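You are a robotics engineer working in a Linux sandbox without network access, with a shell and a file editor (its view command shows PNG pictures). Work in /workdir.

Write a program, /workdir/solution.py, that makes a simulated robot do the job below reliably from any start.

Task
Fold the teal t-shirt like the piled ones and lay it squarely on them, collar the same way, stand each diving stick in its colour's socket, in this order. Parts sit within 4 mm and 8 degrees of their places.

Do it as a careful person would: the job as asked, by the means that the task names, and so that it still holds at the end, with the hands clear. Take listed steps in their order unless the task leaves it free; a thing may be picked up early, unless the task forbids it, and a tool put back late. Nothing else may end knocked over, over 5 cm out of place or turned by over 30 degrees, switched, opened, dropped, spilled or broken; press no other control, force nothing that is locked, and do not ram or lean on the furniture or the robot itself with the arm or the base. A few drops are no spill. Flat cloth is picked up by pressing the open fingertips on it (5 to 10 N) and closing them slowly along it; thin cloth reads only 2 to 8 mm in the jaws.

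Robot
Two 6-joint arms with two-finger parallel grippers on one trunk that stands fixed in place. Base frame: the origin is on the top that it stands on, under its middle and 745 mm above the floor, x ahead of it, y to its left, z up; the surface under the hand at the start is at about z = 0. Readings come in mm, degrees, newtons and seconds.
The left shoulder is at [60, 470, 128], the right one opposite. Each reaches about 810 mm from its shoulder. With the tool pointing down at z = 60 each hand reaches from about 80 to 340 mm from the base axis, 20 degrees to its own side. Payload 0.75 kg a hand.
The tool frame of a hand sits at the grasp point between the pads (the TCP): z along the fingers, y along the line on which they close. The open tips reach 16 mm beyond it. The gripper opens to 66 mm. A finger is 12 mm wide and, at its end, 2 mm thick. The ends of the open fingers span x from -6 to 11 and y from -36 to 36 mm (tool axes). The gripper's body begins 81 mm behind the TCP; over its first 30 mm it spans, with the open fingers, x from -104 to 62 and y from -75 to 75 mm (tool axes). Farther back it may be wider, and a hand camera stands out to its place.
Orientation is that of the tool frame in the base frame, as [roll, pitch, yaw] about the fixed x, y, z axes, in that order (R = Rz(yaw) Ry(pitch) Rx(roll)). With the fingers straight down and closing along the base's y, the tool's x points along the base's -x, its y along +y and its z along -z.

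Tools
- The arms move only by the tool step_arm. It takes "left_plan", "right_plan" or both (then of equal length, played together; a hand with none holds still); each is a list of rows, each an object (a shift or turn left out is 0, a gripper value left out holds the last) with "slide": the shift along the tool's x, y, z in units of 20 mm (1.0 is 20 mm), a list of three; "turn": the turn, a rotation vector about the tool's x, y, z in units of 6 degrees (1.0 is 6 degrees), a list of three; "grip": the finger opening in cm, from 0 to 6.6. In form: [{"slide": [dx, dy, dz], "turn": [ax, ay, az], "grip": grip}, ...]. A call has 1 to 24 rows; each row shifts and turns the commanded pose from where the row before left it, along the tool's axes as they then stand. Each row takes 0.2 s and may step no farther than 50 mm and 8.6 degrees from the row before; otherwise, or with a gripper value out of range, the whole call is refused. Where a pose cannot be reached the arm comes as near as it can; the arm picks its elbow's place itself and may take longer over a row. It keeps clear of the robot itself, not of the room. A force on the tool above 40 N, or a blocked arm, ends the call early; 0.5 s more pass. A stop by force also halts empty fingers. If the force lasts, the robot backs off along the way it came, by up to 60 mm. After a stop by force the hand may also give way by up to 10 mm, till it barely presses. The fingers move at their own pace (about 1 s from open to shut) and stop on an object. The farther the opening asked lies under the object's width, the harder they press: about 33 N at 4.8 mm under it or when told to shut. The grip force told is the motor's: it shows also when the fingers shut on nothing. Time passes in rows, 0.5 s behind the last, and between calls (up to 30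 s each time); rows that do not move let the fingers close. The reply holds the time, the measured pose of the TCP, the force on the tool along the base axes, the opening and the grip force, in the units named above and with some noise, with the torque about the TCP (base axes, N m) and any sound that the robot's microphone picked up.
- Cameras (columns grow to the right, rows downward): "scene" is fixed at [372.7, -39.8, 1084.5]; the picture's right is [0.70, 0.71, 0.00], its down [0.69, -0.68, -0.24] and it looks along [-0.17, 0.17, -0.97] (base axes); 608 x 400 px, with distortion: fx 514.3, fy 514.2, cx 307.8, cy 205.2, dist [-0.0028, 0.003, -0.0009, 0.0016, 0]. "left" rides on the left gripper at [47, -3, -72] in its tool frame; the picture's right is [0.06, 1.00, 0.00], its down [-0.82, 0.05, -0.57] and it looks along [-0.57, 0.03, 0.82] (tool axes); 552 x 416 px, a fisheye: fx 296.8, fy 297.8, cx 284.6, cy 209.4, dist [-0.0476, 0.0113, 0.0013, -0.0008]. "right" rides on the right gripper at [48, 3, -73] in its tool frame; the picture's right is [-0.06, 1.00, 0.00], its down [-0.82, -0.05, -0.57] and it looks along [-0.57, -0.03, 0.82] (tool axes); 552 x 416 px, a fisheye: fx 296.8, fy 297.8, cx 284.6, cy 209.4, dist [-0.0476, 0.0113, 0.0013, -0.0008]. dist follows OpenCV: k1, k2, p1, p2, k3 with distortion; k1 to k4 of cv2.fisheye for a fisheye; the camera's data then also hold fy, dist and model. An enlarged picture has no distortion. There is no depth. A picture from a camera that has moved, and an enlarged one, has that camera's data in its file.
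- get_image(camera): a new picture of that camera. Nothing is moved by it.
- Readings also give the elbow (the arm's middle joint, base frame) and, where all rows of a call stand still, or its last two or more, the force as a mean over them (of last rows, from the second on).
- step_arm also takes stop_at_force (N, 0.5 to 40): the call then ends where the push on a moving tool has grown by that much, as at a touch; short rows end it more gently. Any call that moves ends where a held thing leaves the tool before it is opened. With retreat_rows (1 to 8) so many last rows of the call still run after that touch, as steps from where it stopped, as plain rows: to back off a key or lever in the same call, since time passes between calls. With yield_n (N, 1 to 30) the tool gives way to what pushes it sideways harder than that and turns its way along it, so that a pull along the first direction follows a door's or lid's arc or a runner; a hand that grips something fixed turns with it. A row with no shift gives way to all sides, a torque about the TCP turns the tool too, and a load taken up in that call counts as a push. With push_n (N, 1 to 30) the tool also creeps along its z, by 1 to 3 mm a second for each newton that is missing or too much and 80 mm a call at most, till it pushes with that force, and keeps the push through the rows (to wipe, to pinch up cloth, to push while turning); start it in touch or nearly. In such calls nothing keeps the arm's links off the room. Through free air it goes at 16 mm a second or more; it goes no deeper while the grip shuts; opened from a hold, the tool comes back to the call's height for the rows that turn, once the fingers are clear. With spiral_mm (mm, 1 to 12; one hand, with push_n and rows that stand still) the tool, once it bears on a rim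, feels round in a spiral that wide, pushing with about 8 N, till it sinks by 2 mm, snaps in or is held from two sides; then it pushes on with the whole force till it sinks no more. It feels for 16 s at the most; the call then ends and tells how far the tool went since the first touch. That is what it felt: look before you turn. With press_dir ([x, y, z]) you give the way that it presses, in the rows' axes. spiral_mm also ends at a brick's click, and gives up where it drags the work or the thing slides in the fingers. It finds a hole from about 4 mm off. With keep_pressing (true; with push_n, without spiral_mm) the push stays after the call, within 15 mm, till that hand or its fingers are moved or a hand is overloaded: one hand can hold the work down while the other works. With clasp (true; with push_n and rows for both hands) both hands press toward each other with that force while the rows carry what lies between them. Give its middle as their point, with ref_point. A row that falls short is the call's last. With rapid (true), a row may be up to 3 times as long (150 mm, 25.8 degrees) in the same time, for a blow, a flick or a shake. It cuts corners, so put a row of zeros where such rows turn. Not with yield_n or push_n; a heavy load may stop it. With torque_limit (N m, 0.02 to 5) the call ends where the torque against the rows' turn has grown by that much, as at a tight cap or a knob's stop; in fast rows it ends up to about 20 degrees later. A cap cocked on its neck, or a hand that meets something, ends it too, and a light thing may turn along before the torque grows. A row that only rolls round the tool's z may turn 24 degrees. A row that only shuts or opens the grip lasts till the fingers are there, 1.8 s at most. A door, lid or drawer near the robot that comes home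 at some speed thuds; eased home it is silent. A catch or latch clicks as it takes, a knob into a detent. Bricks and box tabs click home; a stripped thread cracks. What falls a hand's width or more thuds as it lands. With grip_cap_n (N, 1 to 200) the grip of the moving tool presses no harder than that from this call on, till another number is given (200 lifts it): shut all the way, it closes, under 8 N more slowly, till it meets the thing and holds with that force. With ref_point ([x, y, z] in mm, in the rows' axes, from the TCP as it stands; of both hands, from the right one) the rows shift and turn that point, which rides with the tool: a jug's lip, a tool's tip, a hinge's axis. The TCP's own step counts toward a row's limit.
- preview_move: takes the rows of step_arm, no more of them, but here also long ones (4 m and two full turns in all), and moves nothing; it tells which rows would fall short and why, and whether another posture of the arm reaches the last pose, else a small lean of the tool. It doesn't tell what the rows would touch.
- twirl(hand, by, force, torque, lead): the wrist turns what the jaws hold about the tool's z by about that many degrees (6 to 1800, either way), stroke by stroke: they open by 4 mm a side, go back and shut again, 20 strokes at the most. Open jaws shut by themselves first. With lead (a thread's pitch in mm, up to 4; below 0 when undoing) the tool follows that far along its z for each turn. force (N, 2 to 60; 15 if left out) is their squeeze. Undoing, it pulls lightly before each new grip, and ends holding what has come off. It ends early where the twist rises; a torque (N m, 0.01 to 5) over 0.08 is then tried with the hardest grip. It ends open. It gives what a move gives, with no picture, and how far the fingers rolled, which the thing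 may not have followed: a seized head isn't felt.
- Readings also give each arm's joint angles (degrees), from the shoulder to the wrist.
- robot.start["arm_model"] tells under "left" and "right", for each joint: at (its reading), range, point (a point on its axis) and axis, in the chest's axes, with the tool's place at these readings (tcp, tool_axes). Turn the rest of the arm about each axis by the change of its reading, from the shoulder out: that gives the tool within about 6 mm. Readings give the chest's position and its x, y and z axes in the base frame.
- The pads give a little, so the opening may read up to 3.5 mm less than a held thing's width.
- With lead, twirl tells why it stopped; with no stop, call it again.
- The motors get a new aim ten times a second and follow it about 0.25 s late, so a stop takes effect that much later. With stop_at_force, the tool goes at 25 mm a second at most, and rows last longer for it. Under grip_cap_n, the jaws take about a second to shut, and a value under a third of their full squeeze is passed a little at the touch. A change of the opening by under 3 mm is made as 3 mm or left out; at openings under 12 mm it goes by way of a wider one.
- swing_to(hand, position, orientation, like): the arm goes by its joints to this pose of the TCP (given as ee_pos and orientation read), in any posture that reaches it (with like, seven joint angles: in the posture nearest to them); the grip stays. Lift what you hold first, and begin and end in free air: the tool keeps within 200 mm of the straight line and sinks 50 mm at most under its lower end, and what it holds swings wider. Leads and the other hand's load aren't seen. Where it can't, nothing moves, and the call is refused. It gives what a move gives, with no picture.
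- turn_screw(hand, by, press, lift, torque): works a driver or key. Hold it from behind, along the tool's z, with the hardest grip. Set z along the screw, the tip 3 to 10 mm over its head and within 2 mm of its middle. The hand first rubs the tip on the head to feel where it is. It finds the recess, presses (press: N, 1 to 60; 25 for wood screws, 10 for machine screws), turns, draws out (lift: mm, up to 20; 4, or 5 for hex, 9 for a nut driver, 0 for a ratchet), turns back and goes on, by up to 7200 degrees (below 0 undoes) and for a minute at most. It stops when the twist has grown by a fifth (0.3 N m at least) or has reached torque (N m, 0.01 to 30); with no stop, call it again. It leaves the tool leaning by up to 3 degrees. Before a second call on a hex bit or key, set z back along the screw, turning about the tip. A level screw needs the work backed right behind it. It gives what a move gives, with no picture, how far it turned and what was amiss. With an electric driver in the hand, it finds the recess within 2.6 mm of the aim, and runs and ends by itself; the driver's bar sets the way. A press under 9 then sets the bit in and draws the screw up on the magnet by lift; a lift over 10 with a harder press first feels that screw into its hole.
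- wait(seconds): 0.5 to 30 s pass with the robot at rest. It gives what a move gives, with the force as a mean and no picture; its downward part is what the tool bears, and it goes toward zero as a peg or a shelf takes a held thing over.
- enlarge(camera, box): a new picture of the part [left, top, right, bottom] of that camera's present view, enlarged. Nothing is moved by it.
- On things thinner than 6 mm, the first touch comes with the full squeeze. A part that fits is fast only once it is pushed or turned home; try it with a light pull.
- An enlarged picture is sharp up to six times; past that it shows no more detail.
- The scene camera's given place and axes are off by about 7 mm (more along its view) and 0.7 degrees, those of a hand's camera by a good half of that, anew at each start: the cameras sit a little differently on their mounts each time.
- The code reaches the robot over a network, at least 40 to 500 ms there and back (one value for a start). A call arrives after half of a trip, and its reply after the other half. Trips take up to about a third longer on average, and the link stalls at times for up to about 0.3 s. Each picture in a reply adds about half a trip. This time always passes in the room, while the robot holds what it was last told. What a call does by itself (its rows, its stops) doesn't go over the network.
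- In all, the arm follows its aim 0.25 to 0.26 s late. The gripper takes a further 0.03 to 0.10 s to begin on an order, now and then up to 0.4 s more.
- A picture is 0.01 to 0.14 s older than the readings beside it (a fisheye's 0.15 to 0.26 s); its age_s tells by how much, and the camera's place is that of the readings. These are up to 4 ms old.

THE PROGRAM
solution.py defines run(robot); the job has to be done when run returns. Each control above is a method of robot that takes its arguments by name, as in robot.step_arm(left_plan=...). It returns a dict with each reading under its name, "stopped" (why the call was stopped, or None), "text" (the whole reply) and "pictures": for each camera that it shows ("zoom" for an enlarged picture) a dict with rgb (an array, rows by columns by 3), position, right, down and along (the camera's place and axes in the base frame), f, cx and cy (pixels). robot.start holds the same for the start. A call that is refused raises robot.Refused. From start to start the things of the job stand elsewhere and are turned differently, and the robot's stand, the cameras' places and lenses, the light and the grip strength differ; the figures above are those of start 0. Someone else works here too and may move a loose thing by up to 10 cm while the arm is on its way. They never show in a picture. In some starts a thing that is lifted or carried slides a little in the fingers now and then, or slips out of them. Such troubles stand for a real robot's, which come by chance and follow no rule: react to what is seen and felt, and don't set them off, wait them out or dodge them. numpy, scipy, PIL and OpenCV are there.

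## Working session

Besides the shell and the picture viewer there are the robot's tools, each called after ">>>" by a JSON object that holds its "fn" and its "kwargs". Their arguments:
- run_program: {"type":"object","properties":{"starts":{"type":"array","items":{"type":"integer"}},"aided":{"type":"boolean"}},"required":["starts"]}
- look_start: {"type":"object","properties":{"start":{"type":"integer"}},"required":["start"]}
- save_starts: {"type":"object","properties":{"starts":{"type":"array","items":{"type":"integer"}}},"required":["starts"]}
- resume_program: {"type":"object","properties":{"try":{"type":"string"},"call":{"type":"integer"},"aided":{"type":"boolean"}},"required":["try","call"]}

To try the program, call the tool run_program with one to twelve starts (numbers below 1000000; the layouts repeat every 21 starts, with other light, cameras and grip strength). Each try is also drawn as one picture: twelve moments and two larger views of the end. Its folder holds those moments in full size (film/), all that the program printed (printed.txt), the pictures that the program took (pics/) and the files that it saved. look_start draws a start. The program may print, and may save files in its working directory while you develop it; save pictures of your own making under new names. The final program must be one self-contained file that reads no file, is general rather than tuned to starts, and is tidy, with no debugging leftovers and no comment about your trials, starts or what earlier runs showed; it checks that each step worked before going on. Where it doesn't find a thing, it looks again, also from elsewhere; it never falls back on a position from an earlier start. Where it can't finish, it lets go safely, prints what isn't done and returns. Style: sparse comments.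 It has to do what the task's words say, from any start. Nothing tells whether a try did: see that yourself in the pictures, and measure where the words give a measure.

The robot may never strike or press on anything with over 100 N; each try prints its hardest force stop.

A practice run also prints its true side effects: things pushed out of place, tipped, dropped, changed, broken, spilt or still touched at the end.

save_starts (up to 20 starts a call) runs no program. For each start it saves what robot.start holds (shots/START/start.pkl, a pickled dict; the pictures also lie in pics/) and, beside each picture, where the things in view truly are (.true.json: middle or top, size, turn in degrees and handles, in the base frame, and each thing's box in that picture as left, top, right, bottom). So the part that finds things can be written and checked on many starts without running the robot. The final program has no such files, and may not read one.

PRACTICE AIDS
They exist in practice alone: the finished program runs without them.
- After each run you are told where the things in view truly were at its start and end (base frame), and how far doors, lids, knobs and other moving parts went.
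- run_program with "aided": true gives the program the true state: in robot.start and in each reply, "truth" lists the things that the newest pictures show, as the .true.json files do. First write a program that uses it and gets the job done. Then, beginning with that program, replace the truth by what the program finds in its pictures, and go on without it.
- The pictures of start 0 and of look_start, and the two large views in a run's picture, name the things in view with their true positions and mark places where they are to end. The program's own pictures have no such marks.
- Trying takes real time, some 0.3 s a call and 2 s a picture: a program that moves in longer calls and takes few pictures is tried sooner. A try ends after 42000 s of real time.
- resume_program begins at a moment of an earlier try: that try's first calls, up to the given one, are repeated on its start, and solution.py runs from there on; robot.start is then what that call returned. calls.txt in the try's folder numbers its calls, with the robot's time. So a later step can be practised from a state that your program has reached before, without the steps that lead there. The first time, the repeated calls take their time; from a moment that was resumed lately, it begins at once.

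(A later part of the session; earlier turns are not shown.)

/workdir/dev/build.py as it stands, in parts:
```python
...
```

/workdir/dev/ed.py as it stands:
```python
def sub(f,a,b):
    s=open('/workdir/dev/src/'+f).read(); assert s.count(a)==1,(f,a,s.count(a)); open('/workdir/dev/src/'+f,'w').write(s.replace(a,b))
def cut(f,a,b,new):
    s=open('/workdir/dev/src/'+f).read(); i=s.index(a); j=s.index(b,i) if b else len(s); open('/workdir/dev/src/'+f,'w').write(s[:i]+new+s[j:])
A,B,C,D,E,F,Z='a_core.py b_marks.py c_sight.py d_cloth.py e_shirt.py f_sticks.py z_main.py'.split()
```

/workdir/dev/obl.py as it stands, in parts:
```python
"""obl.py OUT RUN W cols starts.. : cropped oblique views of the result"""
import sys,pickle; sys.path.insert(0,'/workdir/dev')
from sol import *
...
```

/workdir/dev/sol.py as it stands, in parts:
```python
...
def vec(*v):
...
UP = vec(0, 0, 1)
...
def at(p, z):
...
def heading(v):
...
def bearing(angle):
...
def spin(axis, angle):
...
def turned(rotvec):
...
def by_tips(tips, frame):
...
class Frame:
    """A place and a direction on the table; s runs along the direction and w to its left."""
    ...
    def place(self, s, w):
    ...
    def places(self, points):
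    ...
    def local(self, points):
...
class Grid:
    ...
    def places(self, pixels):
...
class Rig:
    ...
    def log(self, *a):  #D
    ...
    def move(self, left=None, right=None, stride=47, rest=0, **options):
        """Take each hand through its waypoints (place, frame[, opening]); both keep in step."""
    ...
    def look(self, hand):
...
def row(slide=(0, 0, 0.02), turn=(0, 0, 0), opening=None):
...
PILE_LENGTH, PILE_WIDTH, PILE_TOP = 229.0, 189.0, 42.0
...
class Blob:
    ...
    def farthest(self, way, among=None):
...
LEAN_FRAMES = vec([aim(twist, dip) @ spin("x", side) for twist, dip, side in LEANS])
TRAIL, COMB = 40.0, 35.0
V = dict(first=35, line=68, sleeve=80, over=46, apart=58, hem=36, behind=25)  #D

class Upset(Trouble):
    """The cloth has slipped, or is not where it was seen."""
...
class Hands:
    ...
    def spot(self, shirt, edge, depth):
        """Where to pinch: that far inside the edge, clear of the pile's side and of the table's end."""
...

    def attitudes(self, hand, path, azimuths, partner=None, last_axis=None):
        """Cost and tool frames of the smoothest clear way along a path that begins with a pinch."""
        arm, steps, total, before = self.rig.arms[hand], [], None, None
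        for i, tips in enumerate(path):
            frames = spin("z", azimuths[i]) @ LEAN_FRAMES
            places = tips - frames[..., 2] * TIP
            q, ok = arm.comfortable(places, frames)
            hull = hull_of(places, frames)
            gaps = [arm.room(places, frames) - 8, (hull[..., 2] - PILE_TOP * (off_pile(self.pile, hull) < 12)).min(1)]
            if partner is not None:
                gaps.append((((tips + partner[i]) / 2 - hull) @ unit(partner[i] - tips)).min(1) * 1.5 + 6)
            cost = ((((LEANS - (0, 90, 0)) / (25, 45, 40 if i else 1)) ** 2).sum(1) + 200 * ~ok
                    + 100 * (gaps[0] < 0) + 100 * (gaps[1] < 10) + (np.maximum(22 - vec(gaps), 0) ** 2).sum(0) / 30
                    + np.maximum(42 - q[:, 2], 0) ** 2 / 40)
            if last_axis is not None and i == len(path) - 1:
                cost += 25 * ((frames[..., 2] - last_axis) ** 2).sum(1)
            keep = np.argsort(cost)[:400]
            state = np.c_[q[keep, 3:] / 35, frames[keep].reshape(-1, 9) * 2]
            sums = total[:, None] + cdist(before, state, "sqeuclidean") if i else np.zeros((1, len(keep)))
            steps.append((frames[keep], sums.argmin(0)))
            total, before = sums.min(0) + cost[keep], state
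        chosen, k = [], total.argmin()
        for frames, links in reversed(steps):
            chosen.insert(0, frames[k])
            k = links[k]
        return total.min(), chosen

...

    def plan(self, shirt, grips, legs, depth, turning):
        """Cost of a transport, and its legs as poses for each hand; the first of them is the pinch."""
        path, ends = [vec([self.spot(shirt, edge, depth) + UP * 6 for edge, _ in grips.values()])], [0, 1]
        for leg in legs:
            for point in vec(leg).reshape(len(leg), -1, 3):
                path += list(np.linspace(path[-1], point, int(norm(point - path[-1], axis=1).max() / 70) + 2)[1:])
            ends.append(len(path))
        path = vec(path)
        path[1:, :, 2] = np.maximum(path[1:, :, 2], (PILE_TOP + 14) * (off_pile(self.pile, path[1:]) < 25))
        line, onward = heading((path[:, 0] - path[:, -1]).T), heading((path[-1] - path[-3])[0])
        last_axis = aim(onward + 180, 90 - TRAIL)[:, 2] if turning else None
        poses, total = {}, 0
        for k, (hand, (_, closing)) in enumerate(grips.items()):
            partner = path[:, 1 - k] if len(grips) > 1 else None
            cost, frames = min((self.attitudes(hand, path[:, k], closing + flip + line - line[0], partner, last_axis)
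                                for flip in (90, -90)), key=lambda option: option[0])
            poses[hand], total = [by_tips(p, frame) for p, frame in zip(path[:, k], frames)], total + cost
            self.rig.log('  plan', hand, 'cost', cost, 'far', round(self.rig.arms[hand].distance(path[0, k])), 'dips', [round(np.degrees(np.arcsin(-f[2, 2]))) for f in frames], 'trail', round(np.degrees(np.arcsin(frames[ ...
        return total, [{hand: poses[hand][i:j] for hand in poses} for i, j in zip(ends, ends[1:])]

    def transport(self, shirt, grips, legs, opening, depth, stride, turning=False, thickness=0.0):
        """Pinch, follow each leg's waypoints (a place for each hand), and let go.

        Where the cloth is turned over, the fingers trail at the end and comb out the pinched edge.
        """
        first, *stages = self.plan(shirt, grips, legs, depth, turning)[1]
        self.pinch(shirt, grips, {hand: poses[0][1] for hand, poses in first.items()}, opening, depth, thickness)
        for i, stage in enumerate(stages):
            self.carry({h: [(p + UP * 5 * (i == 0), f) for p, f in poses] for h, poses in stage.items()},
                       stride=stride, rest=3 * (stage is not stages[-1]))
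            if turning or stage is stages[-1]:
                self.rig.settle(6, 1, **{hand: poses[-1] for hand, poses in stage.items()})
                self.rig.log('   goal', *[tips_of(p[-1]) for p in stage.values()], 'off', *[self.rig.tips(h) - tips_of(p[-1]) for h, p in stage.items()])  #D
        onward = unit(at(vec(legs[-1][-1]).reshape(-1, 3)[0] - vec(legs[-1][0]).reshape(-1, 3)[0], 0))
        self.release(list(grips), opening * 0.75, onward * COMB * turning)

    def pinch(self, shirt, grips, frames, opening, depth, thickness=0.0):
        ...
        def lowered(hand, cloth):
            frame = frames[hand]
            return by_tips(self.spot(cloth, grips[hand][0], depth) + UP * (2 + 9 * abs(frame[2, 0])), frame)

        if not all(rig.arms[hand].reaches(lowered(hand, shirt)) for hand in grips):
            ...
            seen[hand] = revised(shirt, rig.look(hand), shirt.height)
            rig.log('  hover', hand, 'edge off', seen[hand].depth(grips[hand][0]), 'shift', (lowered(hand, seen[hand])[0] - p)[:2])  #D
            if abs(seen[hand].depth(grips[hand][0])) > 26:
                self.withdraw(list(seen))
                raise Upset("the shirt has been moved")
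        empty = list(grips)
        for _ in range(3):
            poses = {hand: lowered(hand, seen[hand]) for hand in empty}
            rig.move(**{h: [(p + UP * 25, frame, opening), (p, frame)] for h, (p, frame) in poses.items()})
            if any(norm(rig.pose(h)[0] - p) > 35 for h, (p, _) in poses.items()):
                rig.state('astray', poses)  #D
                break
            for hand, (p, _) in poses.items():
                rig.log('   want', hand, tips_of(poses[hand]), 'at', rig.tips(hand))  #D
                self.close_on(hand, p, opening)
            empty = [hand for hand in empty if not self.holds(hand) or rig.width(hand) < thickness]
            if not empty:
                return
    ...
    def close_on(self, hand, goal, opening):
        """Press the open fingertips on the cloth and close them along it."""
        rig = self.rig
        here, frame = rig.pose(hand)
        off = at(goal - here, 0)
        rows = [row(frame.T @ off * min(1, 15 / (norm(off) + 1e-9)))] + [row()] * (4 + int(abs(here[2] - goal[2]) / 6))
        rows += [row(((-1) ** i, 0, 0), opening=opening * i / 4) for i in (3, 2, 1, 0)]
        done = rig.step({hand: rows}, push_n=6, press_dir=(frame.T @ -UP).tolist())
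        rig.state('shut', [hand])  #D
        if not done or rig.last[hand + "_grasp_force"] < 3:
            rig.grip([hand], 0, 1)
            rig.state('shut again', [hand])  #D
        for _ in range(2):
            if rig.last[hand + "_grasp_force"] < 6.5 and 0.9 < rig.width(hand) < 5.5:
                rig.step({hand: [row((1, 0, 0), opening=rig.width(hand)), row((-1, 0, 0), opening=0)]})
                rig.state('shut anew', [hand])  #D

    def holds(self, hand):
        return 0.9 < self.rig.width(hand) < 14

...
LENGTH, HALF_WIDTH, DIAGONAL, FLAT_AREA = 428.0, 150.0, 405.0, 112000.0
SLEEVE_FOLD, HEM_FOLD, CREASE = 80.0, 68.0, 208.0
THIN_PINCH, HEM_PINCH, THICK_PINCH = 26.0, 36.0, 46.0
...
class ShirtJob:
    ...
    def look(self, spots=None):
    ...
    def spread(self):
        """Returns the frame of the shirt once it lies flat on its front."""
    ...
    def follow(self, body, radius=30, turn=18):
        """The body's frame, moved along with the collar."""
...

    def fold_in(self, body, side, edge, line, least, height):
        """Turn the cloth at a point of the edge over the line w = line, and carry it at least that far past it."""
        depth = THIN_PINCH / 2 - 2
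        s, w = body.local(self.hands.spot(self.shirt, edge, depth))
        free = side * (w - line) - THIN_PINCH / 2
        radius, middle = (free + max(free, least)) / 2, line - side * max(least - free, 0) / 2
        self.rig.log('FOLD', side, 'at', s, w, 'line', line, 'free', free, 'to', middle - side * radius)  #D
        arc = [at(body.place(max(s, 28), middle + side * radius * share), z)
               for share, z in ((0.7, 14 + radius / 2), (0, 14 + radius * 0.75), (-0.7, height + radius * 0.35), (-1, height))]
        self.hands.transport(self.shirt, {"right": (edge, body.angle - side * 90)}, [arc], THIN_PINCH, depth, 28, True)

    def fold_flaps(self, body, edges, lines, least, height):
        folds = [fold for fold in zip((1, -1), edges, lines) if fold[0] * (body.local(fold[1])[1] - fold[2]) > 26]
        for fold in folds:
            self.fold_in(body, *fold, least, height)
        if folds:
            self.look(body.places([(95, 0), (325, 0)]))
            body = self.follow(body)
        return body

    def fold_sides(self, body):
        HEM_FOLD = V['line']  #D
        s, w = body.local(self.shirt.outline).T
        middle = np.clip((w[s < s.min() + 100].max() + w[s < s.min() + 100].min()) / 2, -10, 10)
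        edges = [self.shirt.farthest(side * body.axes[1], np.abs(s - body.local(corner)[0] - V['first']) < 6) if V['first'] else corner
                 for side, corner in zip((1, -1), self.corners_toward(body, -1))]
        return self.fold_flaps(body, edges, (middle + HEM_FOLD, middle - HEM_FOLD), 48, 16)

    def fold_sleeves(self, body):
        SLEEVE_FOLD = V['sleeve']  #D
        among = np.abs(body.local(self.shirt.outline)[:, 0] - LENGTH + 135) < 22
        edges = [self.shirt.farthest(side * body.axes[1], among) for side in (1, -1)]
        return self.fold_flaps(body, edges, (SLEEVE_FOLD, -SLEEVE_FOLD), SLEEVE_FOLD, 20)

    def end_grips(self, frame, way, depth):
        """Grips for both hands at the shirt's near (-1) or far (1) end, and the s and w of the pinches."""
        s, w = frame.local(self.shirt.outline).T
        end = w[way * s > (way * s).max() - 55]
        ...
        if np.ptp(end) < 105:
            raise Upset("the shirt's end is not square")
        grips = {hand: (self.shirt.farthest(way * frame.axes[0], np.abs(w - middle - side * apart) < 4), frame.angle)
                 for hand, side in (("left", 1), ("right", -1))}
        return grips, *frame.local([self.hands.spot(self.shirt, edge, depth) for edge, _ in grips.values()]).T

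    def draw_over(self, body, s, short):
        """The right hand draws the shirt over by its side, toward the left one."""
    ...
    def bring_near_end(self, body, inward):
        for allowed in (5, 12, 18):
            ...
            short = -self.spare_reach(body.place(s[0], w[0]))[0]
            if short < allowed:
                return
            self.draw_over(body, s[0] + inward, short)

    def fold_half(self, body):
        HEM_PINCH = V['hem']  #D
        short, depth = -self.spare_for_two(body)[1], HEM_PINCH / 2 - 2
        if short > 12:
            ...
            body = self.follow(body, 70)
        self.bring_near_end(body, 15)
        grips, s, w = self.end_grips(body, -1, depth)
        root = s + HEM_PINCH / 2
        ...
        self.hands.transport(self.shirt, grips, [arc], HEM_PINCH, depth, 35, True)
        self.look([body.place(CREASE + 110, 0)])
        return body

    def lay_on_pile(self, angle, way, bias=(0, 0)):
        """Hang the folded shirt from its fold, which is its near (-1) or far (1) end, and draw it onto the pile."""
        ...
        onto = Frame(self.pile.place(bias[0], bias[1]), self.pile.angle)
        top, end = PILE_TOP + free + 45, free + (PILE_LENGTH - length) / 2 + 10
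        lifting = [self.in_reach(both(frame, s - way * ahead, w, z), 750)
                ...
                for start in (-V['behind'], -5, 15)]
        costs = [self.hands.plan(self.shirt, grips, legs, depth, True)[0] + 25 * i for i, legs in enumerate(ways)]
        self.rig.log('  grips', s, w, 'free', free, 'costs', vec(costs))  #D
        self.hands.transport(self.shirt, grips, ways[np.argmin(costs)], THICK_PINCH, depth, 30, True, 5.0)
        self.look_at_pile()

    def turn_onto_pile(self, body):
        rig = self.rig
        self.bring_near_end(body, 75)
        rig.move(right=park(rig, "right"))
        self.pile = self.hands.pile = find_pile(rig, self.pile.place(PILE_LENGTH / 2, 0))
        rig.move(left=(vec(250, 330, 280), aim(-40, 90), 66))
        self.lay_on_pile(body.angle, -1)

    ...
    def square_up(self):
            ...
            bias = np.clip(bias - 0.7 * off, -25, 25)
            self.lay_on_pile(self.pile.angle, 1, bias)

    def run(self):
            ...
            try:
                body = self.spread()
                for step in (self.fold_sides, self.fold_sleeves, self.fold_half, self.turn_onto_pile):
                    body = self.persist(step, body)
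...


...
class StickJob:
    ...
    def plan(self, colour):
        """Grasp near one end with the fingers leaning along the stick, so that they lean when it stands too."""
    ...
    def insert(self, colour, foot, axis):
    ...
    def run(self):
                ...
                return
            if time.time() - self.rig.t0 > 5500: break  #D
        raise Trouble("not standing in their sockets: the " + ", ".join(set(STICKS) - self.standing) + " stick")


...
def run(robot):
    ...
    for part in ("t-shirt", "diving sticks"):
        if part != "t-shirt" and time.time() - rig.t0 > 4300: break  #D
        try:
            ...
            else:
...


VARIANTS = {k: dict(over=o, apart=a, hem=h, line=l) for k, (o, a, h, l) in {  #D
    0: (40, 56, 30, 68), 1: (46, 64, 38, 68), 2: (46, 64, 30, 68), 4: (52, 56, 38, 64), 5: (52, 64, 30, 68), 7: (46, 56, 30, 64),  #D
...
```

View /tmp/a.png

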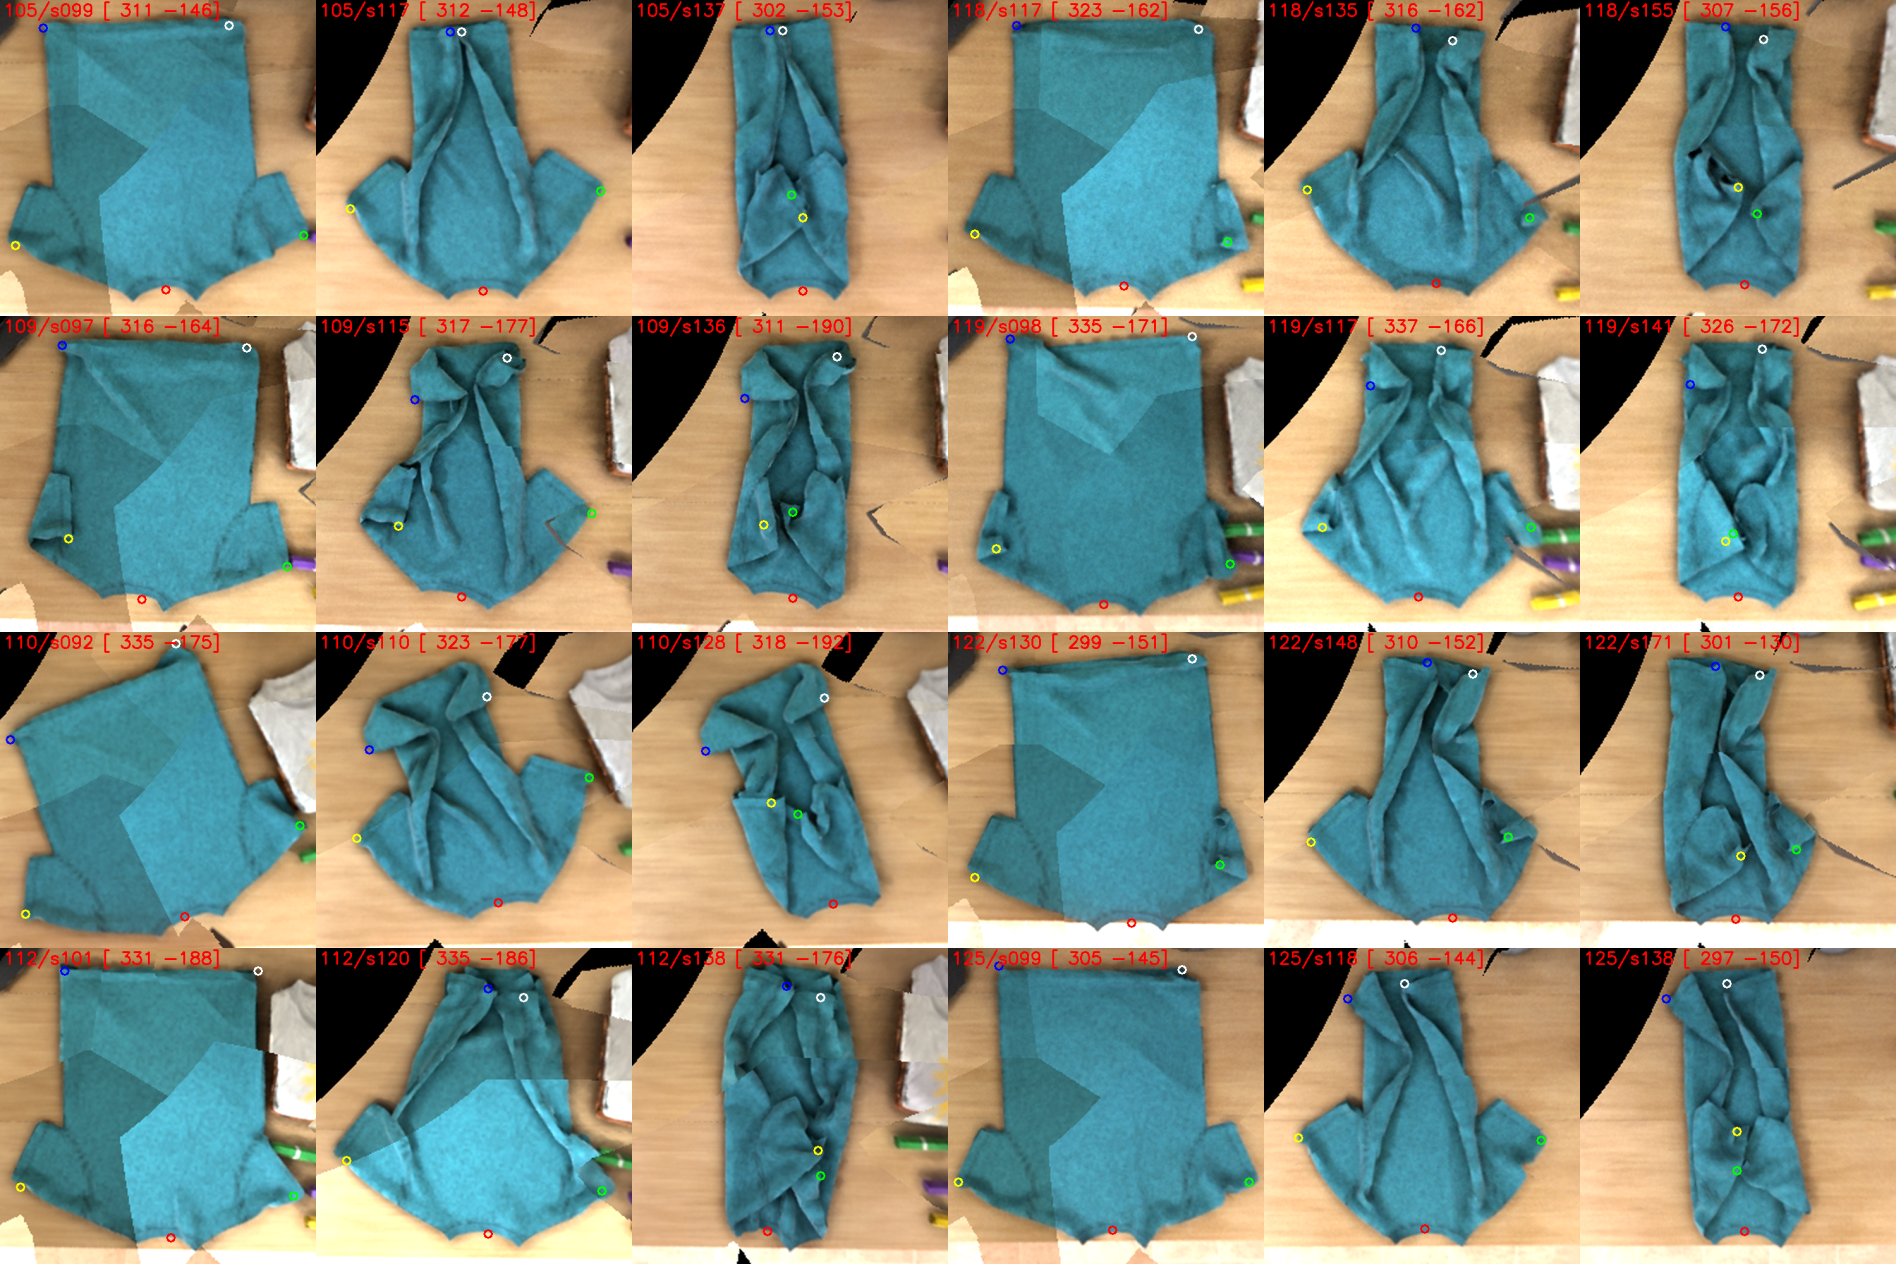

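```bash
cd /workdir/dev; for d in /workdir/runs/021_start*; do echo -n "$(basename $d | cut -c10-):$(grep -h ' HEM' $d/log.txt | head -1 | grep -o 'r=[0-9]*'),$(tail -1 $d/log.txt | grep -o 'r=[0-9]*') "; done; echo; grep -h ' HEM' /workdir/runs/018_start12[67]/log.txt | cut -c1-30
cat > /tmp/e5.py <<'EOF'
import sys; sys.path.insert(0,'/workdir/dev')
from ed import *
sub(D,"V = dict(first=35, line=68, sleeve=80, over=46, apart=58, hem=36, behind=25)  #D","V = dict(first=22, line=68, sleeve=(80, 80), at=(270, 270), back=(0, 0), over=50, lean=35, lip=2, apart=62, hem=34, behind=25)  #D")
sub(D,"def attitudes(self, hand, path, azimuths, partner=None, last_axis=None):","def attitudes(self, hand, path, azimuths, partner=None, last_axis=None, tilt=np.eye(3)):")
sub(D,'''            frames = spin("z", azimuths[i]) @ LEAN_FRAMES
''','''            frames = (np.eye(3) if i else tilt) @ spin("z", azimuths[i]) @ LEAN_FRAMES
''')
sub(D,"def plan(self, shirt, grips, legs, depth, turning):","def plan(self, shirt, grips, legs, depth, turning, scoop):")
sub(D,"self.spot(shirt, edge, depth) + UP * 6 for edge, _ in grips.values()])], [0, 1]","self.spot(shirt, edge, depth) + UP * (6 + 0.4 * scoop) for edge, _ in grips.values()])], [0, 1]")
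sub(D,'''            cost, frames = min((self.attitudes(hand, path[:, k], closing + flip + line - line[0], partner, last_axis)
''','''            tilt = turned(np.cross(at(bearing(closing), 0), UP) * scoop)
            cost, frames = min((self.attitudes(hand, path[:, k], closing + flip + line - line[0], partner, last_axis, tilt)
''')
sub(D,"turning=False, thickness=0.0):","turning=False, scoop=0.0):")
sub(D,'''        Where the cloth is turned over, the fingers trail at the end and comb out the pinched edge.
''','''        Where the cloth is turned over, the fingers trail at the end and comb out the pinched edge.
        To take all layers of a thick fold, they lean by the angle scoop, so that one of them gets under it.
''')
sub(D,"self.plan(shirt, grips, legs, depth, turning)[1]","self.plan(shirt, grips, legs, depth, turning, scoop)[1]")
sub(D,"opening, depth, thickness)\n","opening, depth, 5.0 * (scoop > 0))\n")
sub(D,'''            return by_tips(self.spot(cloth, grips[hand][0], depth) + UP * (2 + 9 * abs(frame[2, 0])), frame)
''','''            height = 2 + np.abs(frame[2]) @ (9, opening / 2, 0)
            return by_tips(self.spot(cloth, grips[hand][0], depth) + UP * height, frame)
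''')
sub(D,'''            rig.move(**{h: [(p + UP * 25, frame, opening), (p, frame)] for h, (p, frame) in poses.items()})
''','''            rig.move(**{h: [(p + at(-50 * frame[2, 1] * frame[:, 1], 25), frame, opening), (p, frame)]
                        for h, (p, frame) in poses.items()})
''')
sub(D,'''        rows += [row(((-1) ** i, 0, 0), opening=opening * i / 4) for i in (3, 2, 1, 0)]
''','''        sinking = -frame[2] * abs(frame[2, 1]) * opening / 12
        rows += [row(sinking + ((-1) ** i, 0, 0), opening=opening * i / 4) for i in (3, 2, 1, 0)]
''')
sub(D,"return 0.9 < self.rig.width(hand) < 14","return 0.9 < self.rig.width(hand) < 17")
# sleeves
sub(E,"    def fold_in(self, body, side, edge, line, least, height):","    def fold_in(self, body, side, edge, line, least, height, back=0):")
sub(E,"arc = [at(body.place(max(s, 28), middle + side * radius * share), z)","arc = [at(body.place(max(s, 28) - back * (1 - share) / 2, middle + side * radius * share), z)")
cut(E,"    def fold_flaps(","    def fold_sides(",'''    def fold_flaps(self, body, edges, lines, leasts, height, backs=(0, 0)):
        folds = [fold for fold in zip((1, -1), edges, lines, leasts, backs) if fold[0] * (body.local(fold[1])[1] - fold[2]) > 26]
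        for fold in folds:
            self.fold_in(body, *fold[:4], height, fold[4])
        if folds:
            self.look(body.places([(95, 0), (325, 0)]))
            body = self.follow(body)
        return body

''')
sub(E,"        return self.fold_flaps(body, edges, (middle + HEM_FOLD, middle - HEM_FOLD), 48, 16)",
'''        self.sleeves = np.maximum(self.sleeves, [(side * w[np.abs(s - SLEEVE_AT - 20) < 8]).max() for side in (1, -1)])
        return self.fold_flaps(body, edges, (middle + HEM_FOLD, middle - HEM_FOLD), (48, 48), 16)''')
cut(E,"    def fold_sleeves(","    def end_grips(",'''    def fold_sleeves(self, body):
        """The sides have drawn the sleeves inward, so these are carried by the length they had lying flat."""
        s = body.local(self.shirt.outline)[:, 0]
        edges = [self.shirt.farthest(side * body.axes[1], np.abs(s - SLEEVE_AT) < 6) for side, SLEEVE_AT in zip((1, -1), V['at'])]
        self.rig.log('  sleeves', self.sleeves)  #D
        return self.fold_flaps(body, edges, vec(V['sleeve']) * (1, -1), np.maximum(self.sleeves - THIN_PINCH + 2 - V['sleeve'], 70), 20, V['back'])

''')
sub(E,"SLEEVE_FOLD, HEM_FOLD, CREASE = 80.0, 68.0, 208.0","SLEEVE_FOLD, SLEEVE_AT, HEM_FOLD, CREASE = 80.0, 270.0, 68.0, 208.0")
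sub(E,"                body = self.spread()\n","                body, self.sleeves = self.spread(), vec(0, 0)\n")
sub(E,'''np.abs(w - middle - side * apart) < 4), frame.angle)
                 for hand''','''np.abs(w - middle - side * apart) < 4),
                        frame.angle + 180 * (way > 0))
                 for hand''')
sub(E,'''        self.look([body.place(CREASE + 110, 0)])
        return body
''','''        self.look([body.place(CREASE + 110, 0)])
        return self.follow(body)
''')
sub(E,'''            self.draw_over(body, s[0] + inward, short)

''','''            self.draw_over(body, s[0] + inward, short)
            body = self.follow(body, 60)
        return body

''')
sub(E,'''            if short < allowed:
                return
''','''            if short < allowed:
                break
''')
sub(E,"        self.bring_near_end(body, 15)\n","        body = self.bring_near_end(body, 15)\n")
sub(E,"        self.bring_near_end(body, 75)\n","        body = self.bring_near_end(body, 75)\n")
cut(E,"    def lay_on_pile(","        top, end =",'''    def lay_on_pile(self, collar, way, bias=(0, 0)):
        """Hang the folded shirt from its fold and draw it onto the pile.

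        The frame collar lies between the neck's points; the fold is toward its near (-1) or far (1) side.
        """
        THICK_PINCH, SCOOP = V['over'], V['lean']  #D
        s, w = collar.local(self.shirt.outline).T
        end = w[way * s > (way * s).max() - 55]
        frame = Frame(collar.origin, collar.angle + heading((200, way * (end.max() + end.min()) / 2)))
        s, w = frame.local(self.shirt.outline).T
        length, width, level = (way * s).max(), np.ptp(w), np.min(self.shirt.height)
        depth = V['lip'] + THICK_PINCH / 2 * np.cos(np.radians(SCOOP))
        self.rig.log('TRANSFER', 'size', length, width, 'angle', frame.angle - collar.angle, 'bias', vec(bias))  #D
        if abs(length - PILE_LENGTH) > 50 or abs(width - PILE_WIDTH) > 50:
            raise Upset("the folded shirt is out of shape")
        grips, s, w = self.end_grips(frame, way, depth)
        free = np.abs(s) - np.interp(SCOOP, (0, 30), (THICK_PINCH / 2, 6))
        onto = Frame(self.pile.place(bias[0], bias[1]), self.pile.angle)
''')
sub(E,"self.hands.plan(self.shirt, grips, legs, depth, True)[0]","self.hands.plan(self.shirt, grips, legs, depth, True, SCOOP)[0]")
sub(E,"THICK_PINCH, depth, 30, True, 5.0)","THICK_PINCH, depth, 30, True, SCOOP)")
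sub(E,"free + (PILE_LENGTH - length) / 2 + 10","free + (PILE_LENGTH - length) / 2 + 8")
sub(E,"        self.lay_on_pile(body.angle, -1)","        self.lay_on_pile(Frame(body.place(LENGTH, 0), body.angle), -1)")
sub(E,"            self.lay_on_pile(self.pile.angle, 1, bias)","            self.lay_on_pile(self.pile, 1, bias)")
cut(Z,"VARIANTS =",None,'''VARIANTS = {k: dict(lean=n, over=o, lip=p, apart=a, sleeve=z, at=t, back=b) for k, (n, o, p, a, z, t, b) in {  #D
    0: (35, 50, 2, 62, (80, 80), (262, 282), (0, 0)), 1: (45, 50, 2, 66, (80, 80), (282, 262), (0, 0)),  #D
    3: (35, 56, -4, 62, (80, 80), (262, 262), (15, 0)), 4: (25, 50, -2, 66, (74, 74), (270, 270), (0, 15)),  #D
    5: (45, 56, 2, 56, (74, 74), (262, 282), (0, 0)), 6: (35, 44, 2, 62, (80, 80), (250, 250), (0, 0)),  #D
    7: (1, 56, -10, 62, (80, 80), (282, 282), (25, 25)), 8: (45, 44, 6, 62, (74, 80), (250, 270), (0, 15)),  #D
    11: (35, 50, 2, 70, (84, 84), (262, 262), (0, 0)), 14: (25, 56, -6, 56, (80, 74), (270, 250), (15, 0)),  #D
    18: (35, 50, 6, 62, (74, 74), (282, 282), (0, 25)), 20: (45, 50, -2, 62, (80, 80), (270, 270), (0, 0))}.items()}  #D
''')
sub(Z,"time.time() - rig.t0 > 4300: break","time.time() - rig.t0 > 5000: break")
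sub(F,"time.time() - self.rig.t0 > 5500: break","time.time() - self.rig.t0 > 5900: break")
EOF
python /tmp/e5.py && python build.py && (python fake3.py 1 20 10 & python fake3.py 3 6 7; wait); for k in 1 20 10 3 6 7; do echo == $k; grep -E "TRANSFER|grips|TROUBLE|UPSET|Error|RESULT" /tmp/fake_start$k/log.txt | cut -c1-150;  sed -n '/  grips/,/RESULT/p' /tmp/fake_start$k/log.txt | grep -E "plan|nudged" | cut -d']' -f2- | tr -d ' ' | cut -c1-150; done; grep -E "FOLD|sleeves" /tmp/fake_start1/log.txt
```

```text
147:r=1403,r=8407 148:r=1226,r=7629 149:r=1689,r=8480 151:r=1171,r=6373 152:r=1342,r=7833 154:r=1348,r=7261 156:r=3455,r=9558 157:r=1405,r=8412 158:r=1190,r=6712 159:r=3405,r=8968 160:r=1238,r=7358 164:r=1882,r=8084 
[76 t=145.8 r=1371] HEM [118.2
[74 t=124.0 r=1174] HEM [114.7
3 end 338.3 True
1 end 346.7 True
6 end 356.5 True
  low right [ 301. -227.   22.] -2
  low right [ 301. -227.   13.] -11
  low right [ 301. -228.   13.] -11
  low right [ 301. -227.   13.] -11
  low right [ 301. -228.   13.] -11
  low right [ 301. -227.   13.] -11
  low right [ 301. -227.   13.] -11
  low right [ 301. -227.   22.] -2
  low right [ 301. -227.   13.] -11
  low right [ 301. -228.   13.] -11
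  low right [ 301. -227.   13.] -11
  low right [ 301. -228.   13.] -11
  low right [ 301. -227.   13.] -11
20 end 352.1 True
7 end 342.8 True
10 end 378.5 True
== 1
[186 t=277.6 r=33] TRANSFER size 230.5 178.9 angle -0.8 bias [0.0, 0.0]
[186 t=277.6 r=36]   grips [-211.0, -208.7] [62.0, -62.8] free [205.0, 202.7] costs [60.7, 83.0, 106.8]
[219 t=333.8 r=38] RESULT size [220.6, 183.5] overhang far,left,near,right [-0.3, -2.6, -8.1, -2.9] angle 0.0 collar [-6.9, -0.4] 1.2266318 face True
planleftcost40.8far676dips[60,50,50,37,37,23,37,40,55,55,55,50,50,62,68,68,68,68,68,68]trail20
planrightcost19.9far377dips[47,68,80,80,80,80,80,80,80,80,80,62,50,62,68,68,68,68,68,68]trail20
nudgedright[380.0,-24.0,168.9][380.0,-24.0,168.9]8.0
== 20
[188 t=276.5 r=30] TRANSFER size 229.6 176.7 angle -0.4 bias [0.0, 0.0]
[188 t=276.5 r=33]   grips [-215.5, -214.5] [61.9, -62.1] free [209.5, 208.5] costs [81.2, 102.1, 124.8]
[224 t=341.1 r=35] RESULT size [221.0, 183.1] overhang far,left,near,right [-1.8, -2.2, -6.2, -3.7] angle 0.0 collar [-6.6, 0.5] 1.5227749 face True
planleftcost30.8far620dips[51,62,62,50,37,37,50,62,70,80,80,80,68,62,50,62,68,68,68,68,68,68]trail20
planrightcost50.3far356dips[39,51,62,62,62,62,62,62,62,62,62,56,50,44,41,46,56,56,56,56,56,50]trail-1
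== 10
[214 t=312.8 r=27] TRANSFER size 229.6 176.6 angle 0.4 bias [0.0, 0.0]
[214 t=312.8 r=29]   grips [-213.5, -214.0] [64.0, -63.3] free [207.5, 208.0] costs [198.7, 219.3, 241.3]
[247 t=365.4 r=31] RESULT size [219.4, 182.4] overhang far,left,near,right [-1.9, -2.5, -7.7, -4.1] angle 0.0 collar [-7.7, 0.2] 1.2098284 face True
planleftcost177.9far706dips[56,51,46,41,35,28,38,44,50,56,51,41,41,46,51,51,51,51,46]trail33
planrightcost20.8far362dips[51,68,68,68,68,68,80,80,80,80,80,80,80,80,80,80,80,80,68]trail20
nudgedright[414.7,-63.6,128.9][414.7,-63.6,128.9]12.0
nudgedright[426.0,-63.6,168.9][426.0,-63.6,168.9]16.0
== 3
[182 t=271.8 r=30] TRANSFER size 229.6 175.8 angle -0.0 bias [0.0, 0.0]
[182 t=271.8 r=34]   grips [-210.3, -210.3] [62.9, -61.5] free [204.3, 204.3] costs [57.3, 81.9, 104.5]
[215 t=325.4 r=35] RESULT size [220.9, 183.9] overhang far,left,near,right [-2.0, -1.4, -6.6, -3.8] angle 0.5 collar [-8.9, -0.8] 1.696296 face True
planleftcost33.5far711dips[46,46,44,38,30,20,38,50,56,62,62,62,62,62,62,62,62,62,62,56,46]trail34
planrightcost23.8far367dips[55,62,62,68,68,68,80,80,80,80,80,80,62,50,62,68,68,68,68,68,68]trail20
nudgedright[363.0,29.0,80.8][363.0,29.0,80.8]8.0
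nudgedright[371.8,25.5,128.9][371.8,25.5,128.9]12.0
nudgedright[382.4,21.4,168.9][382.4,21.4,168.9]20.0
== 6
[197 t=288.0 r=28] TRANSFER size 229.6 176.0 angle -0.3 bias [0.0, 0.0]
[197 t=288.0 r=31]   grips [-210.1, -209.4] [63.5, -60.3] free [204.1, 203.4] costs [61.0, 84.6, 109.6]
[230 t=343.6 r=33] RESULT size [219.2, 181.6] overhang far,left,near,right [-2.6, -1.6, -7.2, -5.8] angle 0.0 collar [-6.2, -3.1] 1.8567039 face True
planleftcost33.5far678dips[65,50,40,40,40,25,40,55,55,70,80,80,80,80,80,80,80,80,80,68]trail20
planrightcost27.5far375dips[55,62,70,70,70,70,70,70,70,70,70,50,50,50,50,50,62,68,68,68]trail20
nudgedleft[406.1,65.4,168.9][406.1,65.4,168.9]8.0
== 7
[184 t=276.9 r=26] TRANSFER size 231.9 176.2 angle -0.1 bias [0.0, 0.0]
[184 t=276.9 r=29]   grips [-213.9, -214.1] [63.0, -61.0] free [186.7, 186.8] costs [98.6, 121.2, 145.8]
[217 t=329.9 r=31] RESULT size [220.7, 182.9] overhang far,left,near,right [-1.2, -1.4, -6.7, -4.9] angle 0.5 collar [-6.7, -2.9] 1.6712565 face True
planleftcost84.3far662dips[61,51,51,51,46,35,28,44,56,62,62,62,62,62,62,62,62,62,62,56,46]trail34
planrightcost14.3far360dips[80,80,80,80,80,80,80,80,80,80,80,62,50,50,50,62,68,68,68,68,68]trail20
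nudgedright[385.4,-5.6,168.9][385.4,-5.6,168.9]12.0
[111 t=166.7 r=29] FOLD 1 at 17.2 136.6 line 68.3 free 55.2 to 13.1
[121 t=181.6 r=29] FOLD -1 at 22.6 -139.3 line -67.7 free 58.6 to -9.1
[135 t=202.9 r=30]   sleeves [214.4, 214.3]
[135 t=202.9 r=30] FOLD 1 at 286.5 200.7 line 80.0 free 107.7 to -30.4
[145 t=217.6 r=31] FOLD -1 at 267.7 -188.8 line -80.0 free 95.8 to 30.3
```

```bash
cd /workdir/dev; ls; wc -l src/*.py; cat src/z_main.py
```

```text
__pycache__
build.py
calan.py
calan2.py
calan3.py
colan.py
colan2.py
d1.py
ed.py
exp009.py
fake.py
fake2.py
fake3.py
heap.py
lib.py
m0.png
m1.png
m2.png
m3.png
mont.py
obl.py
p1.py
pinches.py
seq.py
sol.py
solution_012.py
src
src_012
src_013
src_015
src_016
src_018
src_021
stage.py
stk.py
strip.py
sv.py
t.png
t1.png
t2.png
t_att.py
t_cal.py
t_chk.py
t_col.py
t_col2.py
t_flat.py
t_foot.py
t_lane.py
t_per.py
t_pile.py
t_pile2.py
t_plan.py
t_stick.py
t_sun.py
t_tail.py
t_tail2.py
t_tpl.py
t_tpl2.py
t_tpl3.py
t_x.py
tile.py
tv.py
vt.py
x_cloth.py
x_fake.py
x_grip.py
x_par.py
x_probe.py
x_sticks.py
  483 src/a_core.py
  131 src/b_marks.py
  225 src/c_sight.py
  200 src/d_cloth.py
  426 src/e_shirt.py
  336 src/f_sticks.py
   41 src/z_main.py
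 1842 total


# ---------------------------------------------------------------- the job

def stand_clear(rig):
    """Open the fingers and take both hands out of the way."""
    for hand in ("right", "left"):
        p, frame = rig.pose(hand)
        if rig.width(hand) < 30:
            rig.grip([hand], 40, 1)
        rig.move(**{hand: [(at(p, max(p[2], 240)), frame), park(rig, hand)]})


def run(robot):
    rig, marks, shirt = Rig(robot), {}, None
    V.update(VARIANTS.get(int(os.getcwd().split('start')[-1]) % 21, {})); rig.log(V)  #D
    for part in ("t-shirt", "diving sticks"):
        if part != "t-shirt" and time.time() - rig.t0 > 5000: break  #D
        try:
            marks = marks or calibrate(rig)
            if part == "t-shirt":
                shirt = ShirtJob(rig, marks)
                shirt.run()
            else:
                StickJob(rig, marks, shirt and shirt.pile).run()
        except (Trouble, robot.Refused) as trouble:
            rig.log('TROUBLE', trouble)  #D
            print(f"Not done ({part}): {trouble}")
        except Exception as e:  #D
            import traceback; rig.log(traceback.format_exc()); print('EXC', repr(e)[:100], [(x.name, x.lineno) for x in traceback.extract_tb(e.__traceback__)][-2:])  #D
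        stand_clear(rig)
    rig.log('END', [(n, t.get('centre'), t.get('tilt')) for n, t in rig.truth.items()])  #D


VARIANTS = {k: dict(lean=n, over=o, lip=p, apart=a, sleeve=z, at=t, back=b) for k, (n, o, p, a, z, t, b) in {  #D
    0: (35, 50, 2, 62, (80, 80), (262, 282), (0, 0)), 1: (45, 50, 2, 66, (80, 80), (282, 262), (0, 0)),  #D
    3: (35, 56, -4, 62, (80, 80), (262, 262), (15, 0)), 4: (25, 50, -2, 66, (74, 74), (270, 270), (0, 15)),  #D
    5: (45, 56, 2, 56, (74, 74), (262, 282), (0, 0)), 6: (35, 44, 2, 62, (80, 80), (250, 250), (0, 0)),  #D
    7: (1, 56, -10, 62, (80, 80), (282, 282), (25, 25)), 8: (45, 44, 6, 62, (74, 80), (250, 270), (0, 15)),  #D
    11: (35, 50, 2, 70, (84, 84), (262, 262), (0, 0)), 14: (25, 56, -6, 56, (80, 74), (270, 250), (15, 0)),  #D
    18: (35, 50, 6, 62, (74, 74), (282, 282), (0, 25)), 20: (45, 50, -2, 62, (80, 80), (270, 270), (0, 0))}.items()}  #D
```

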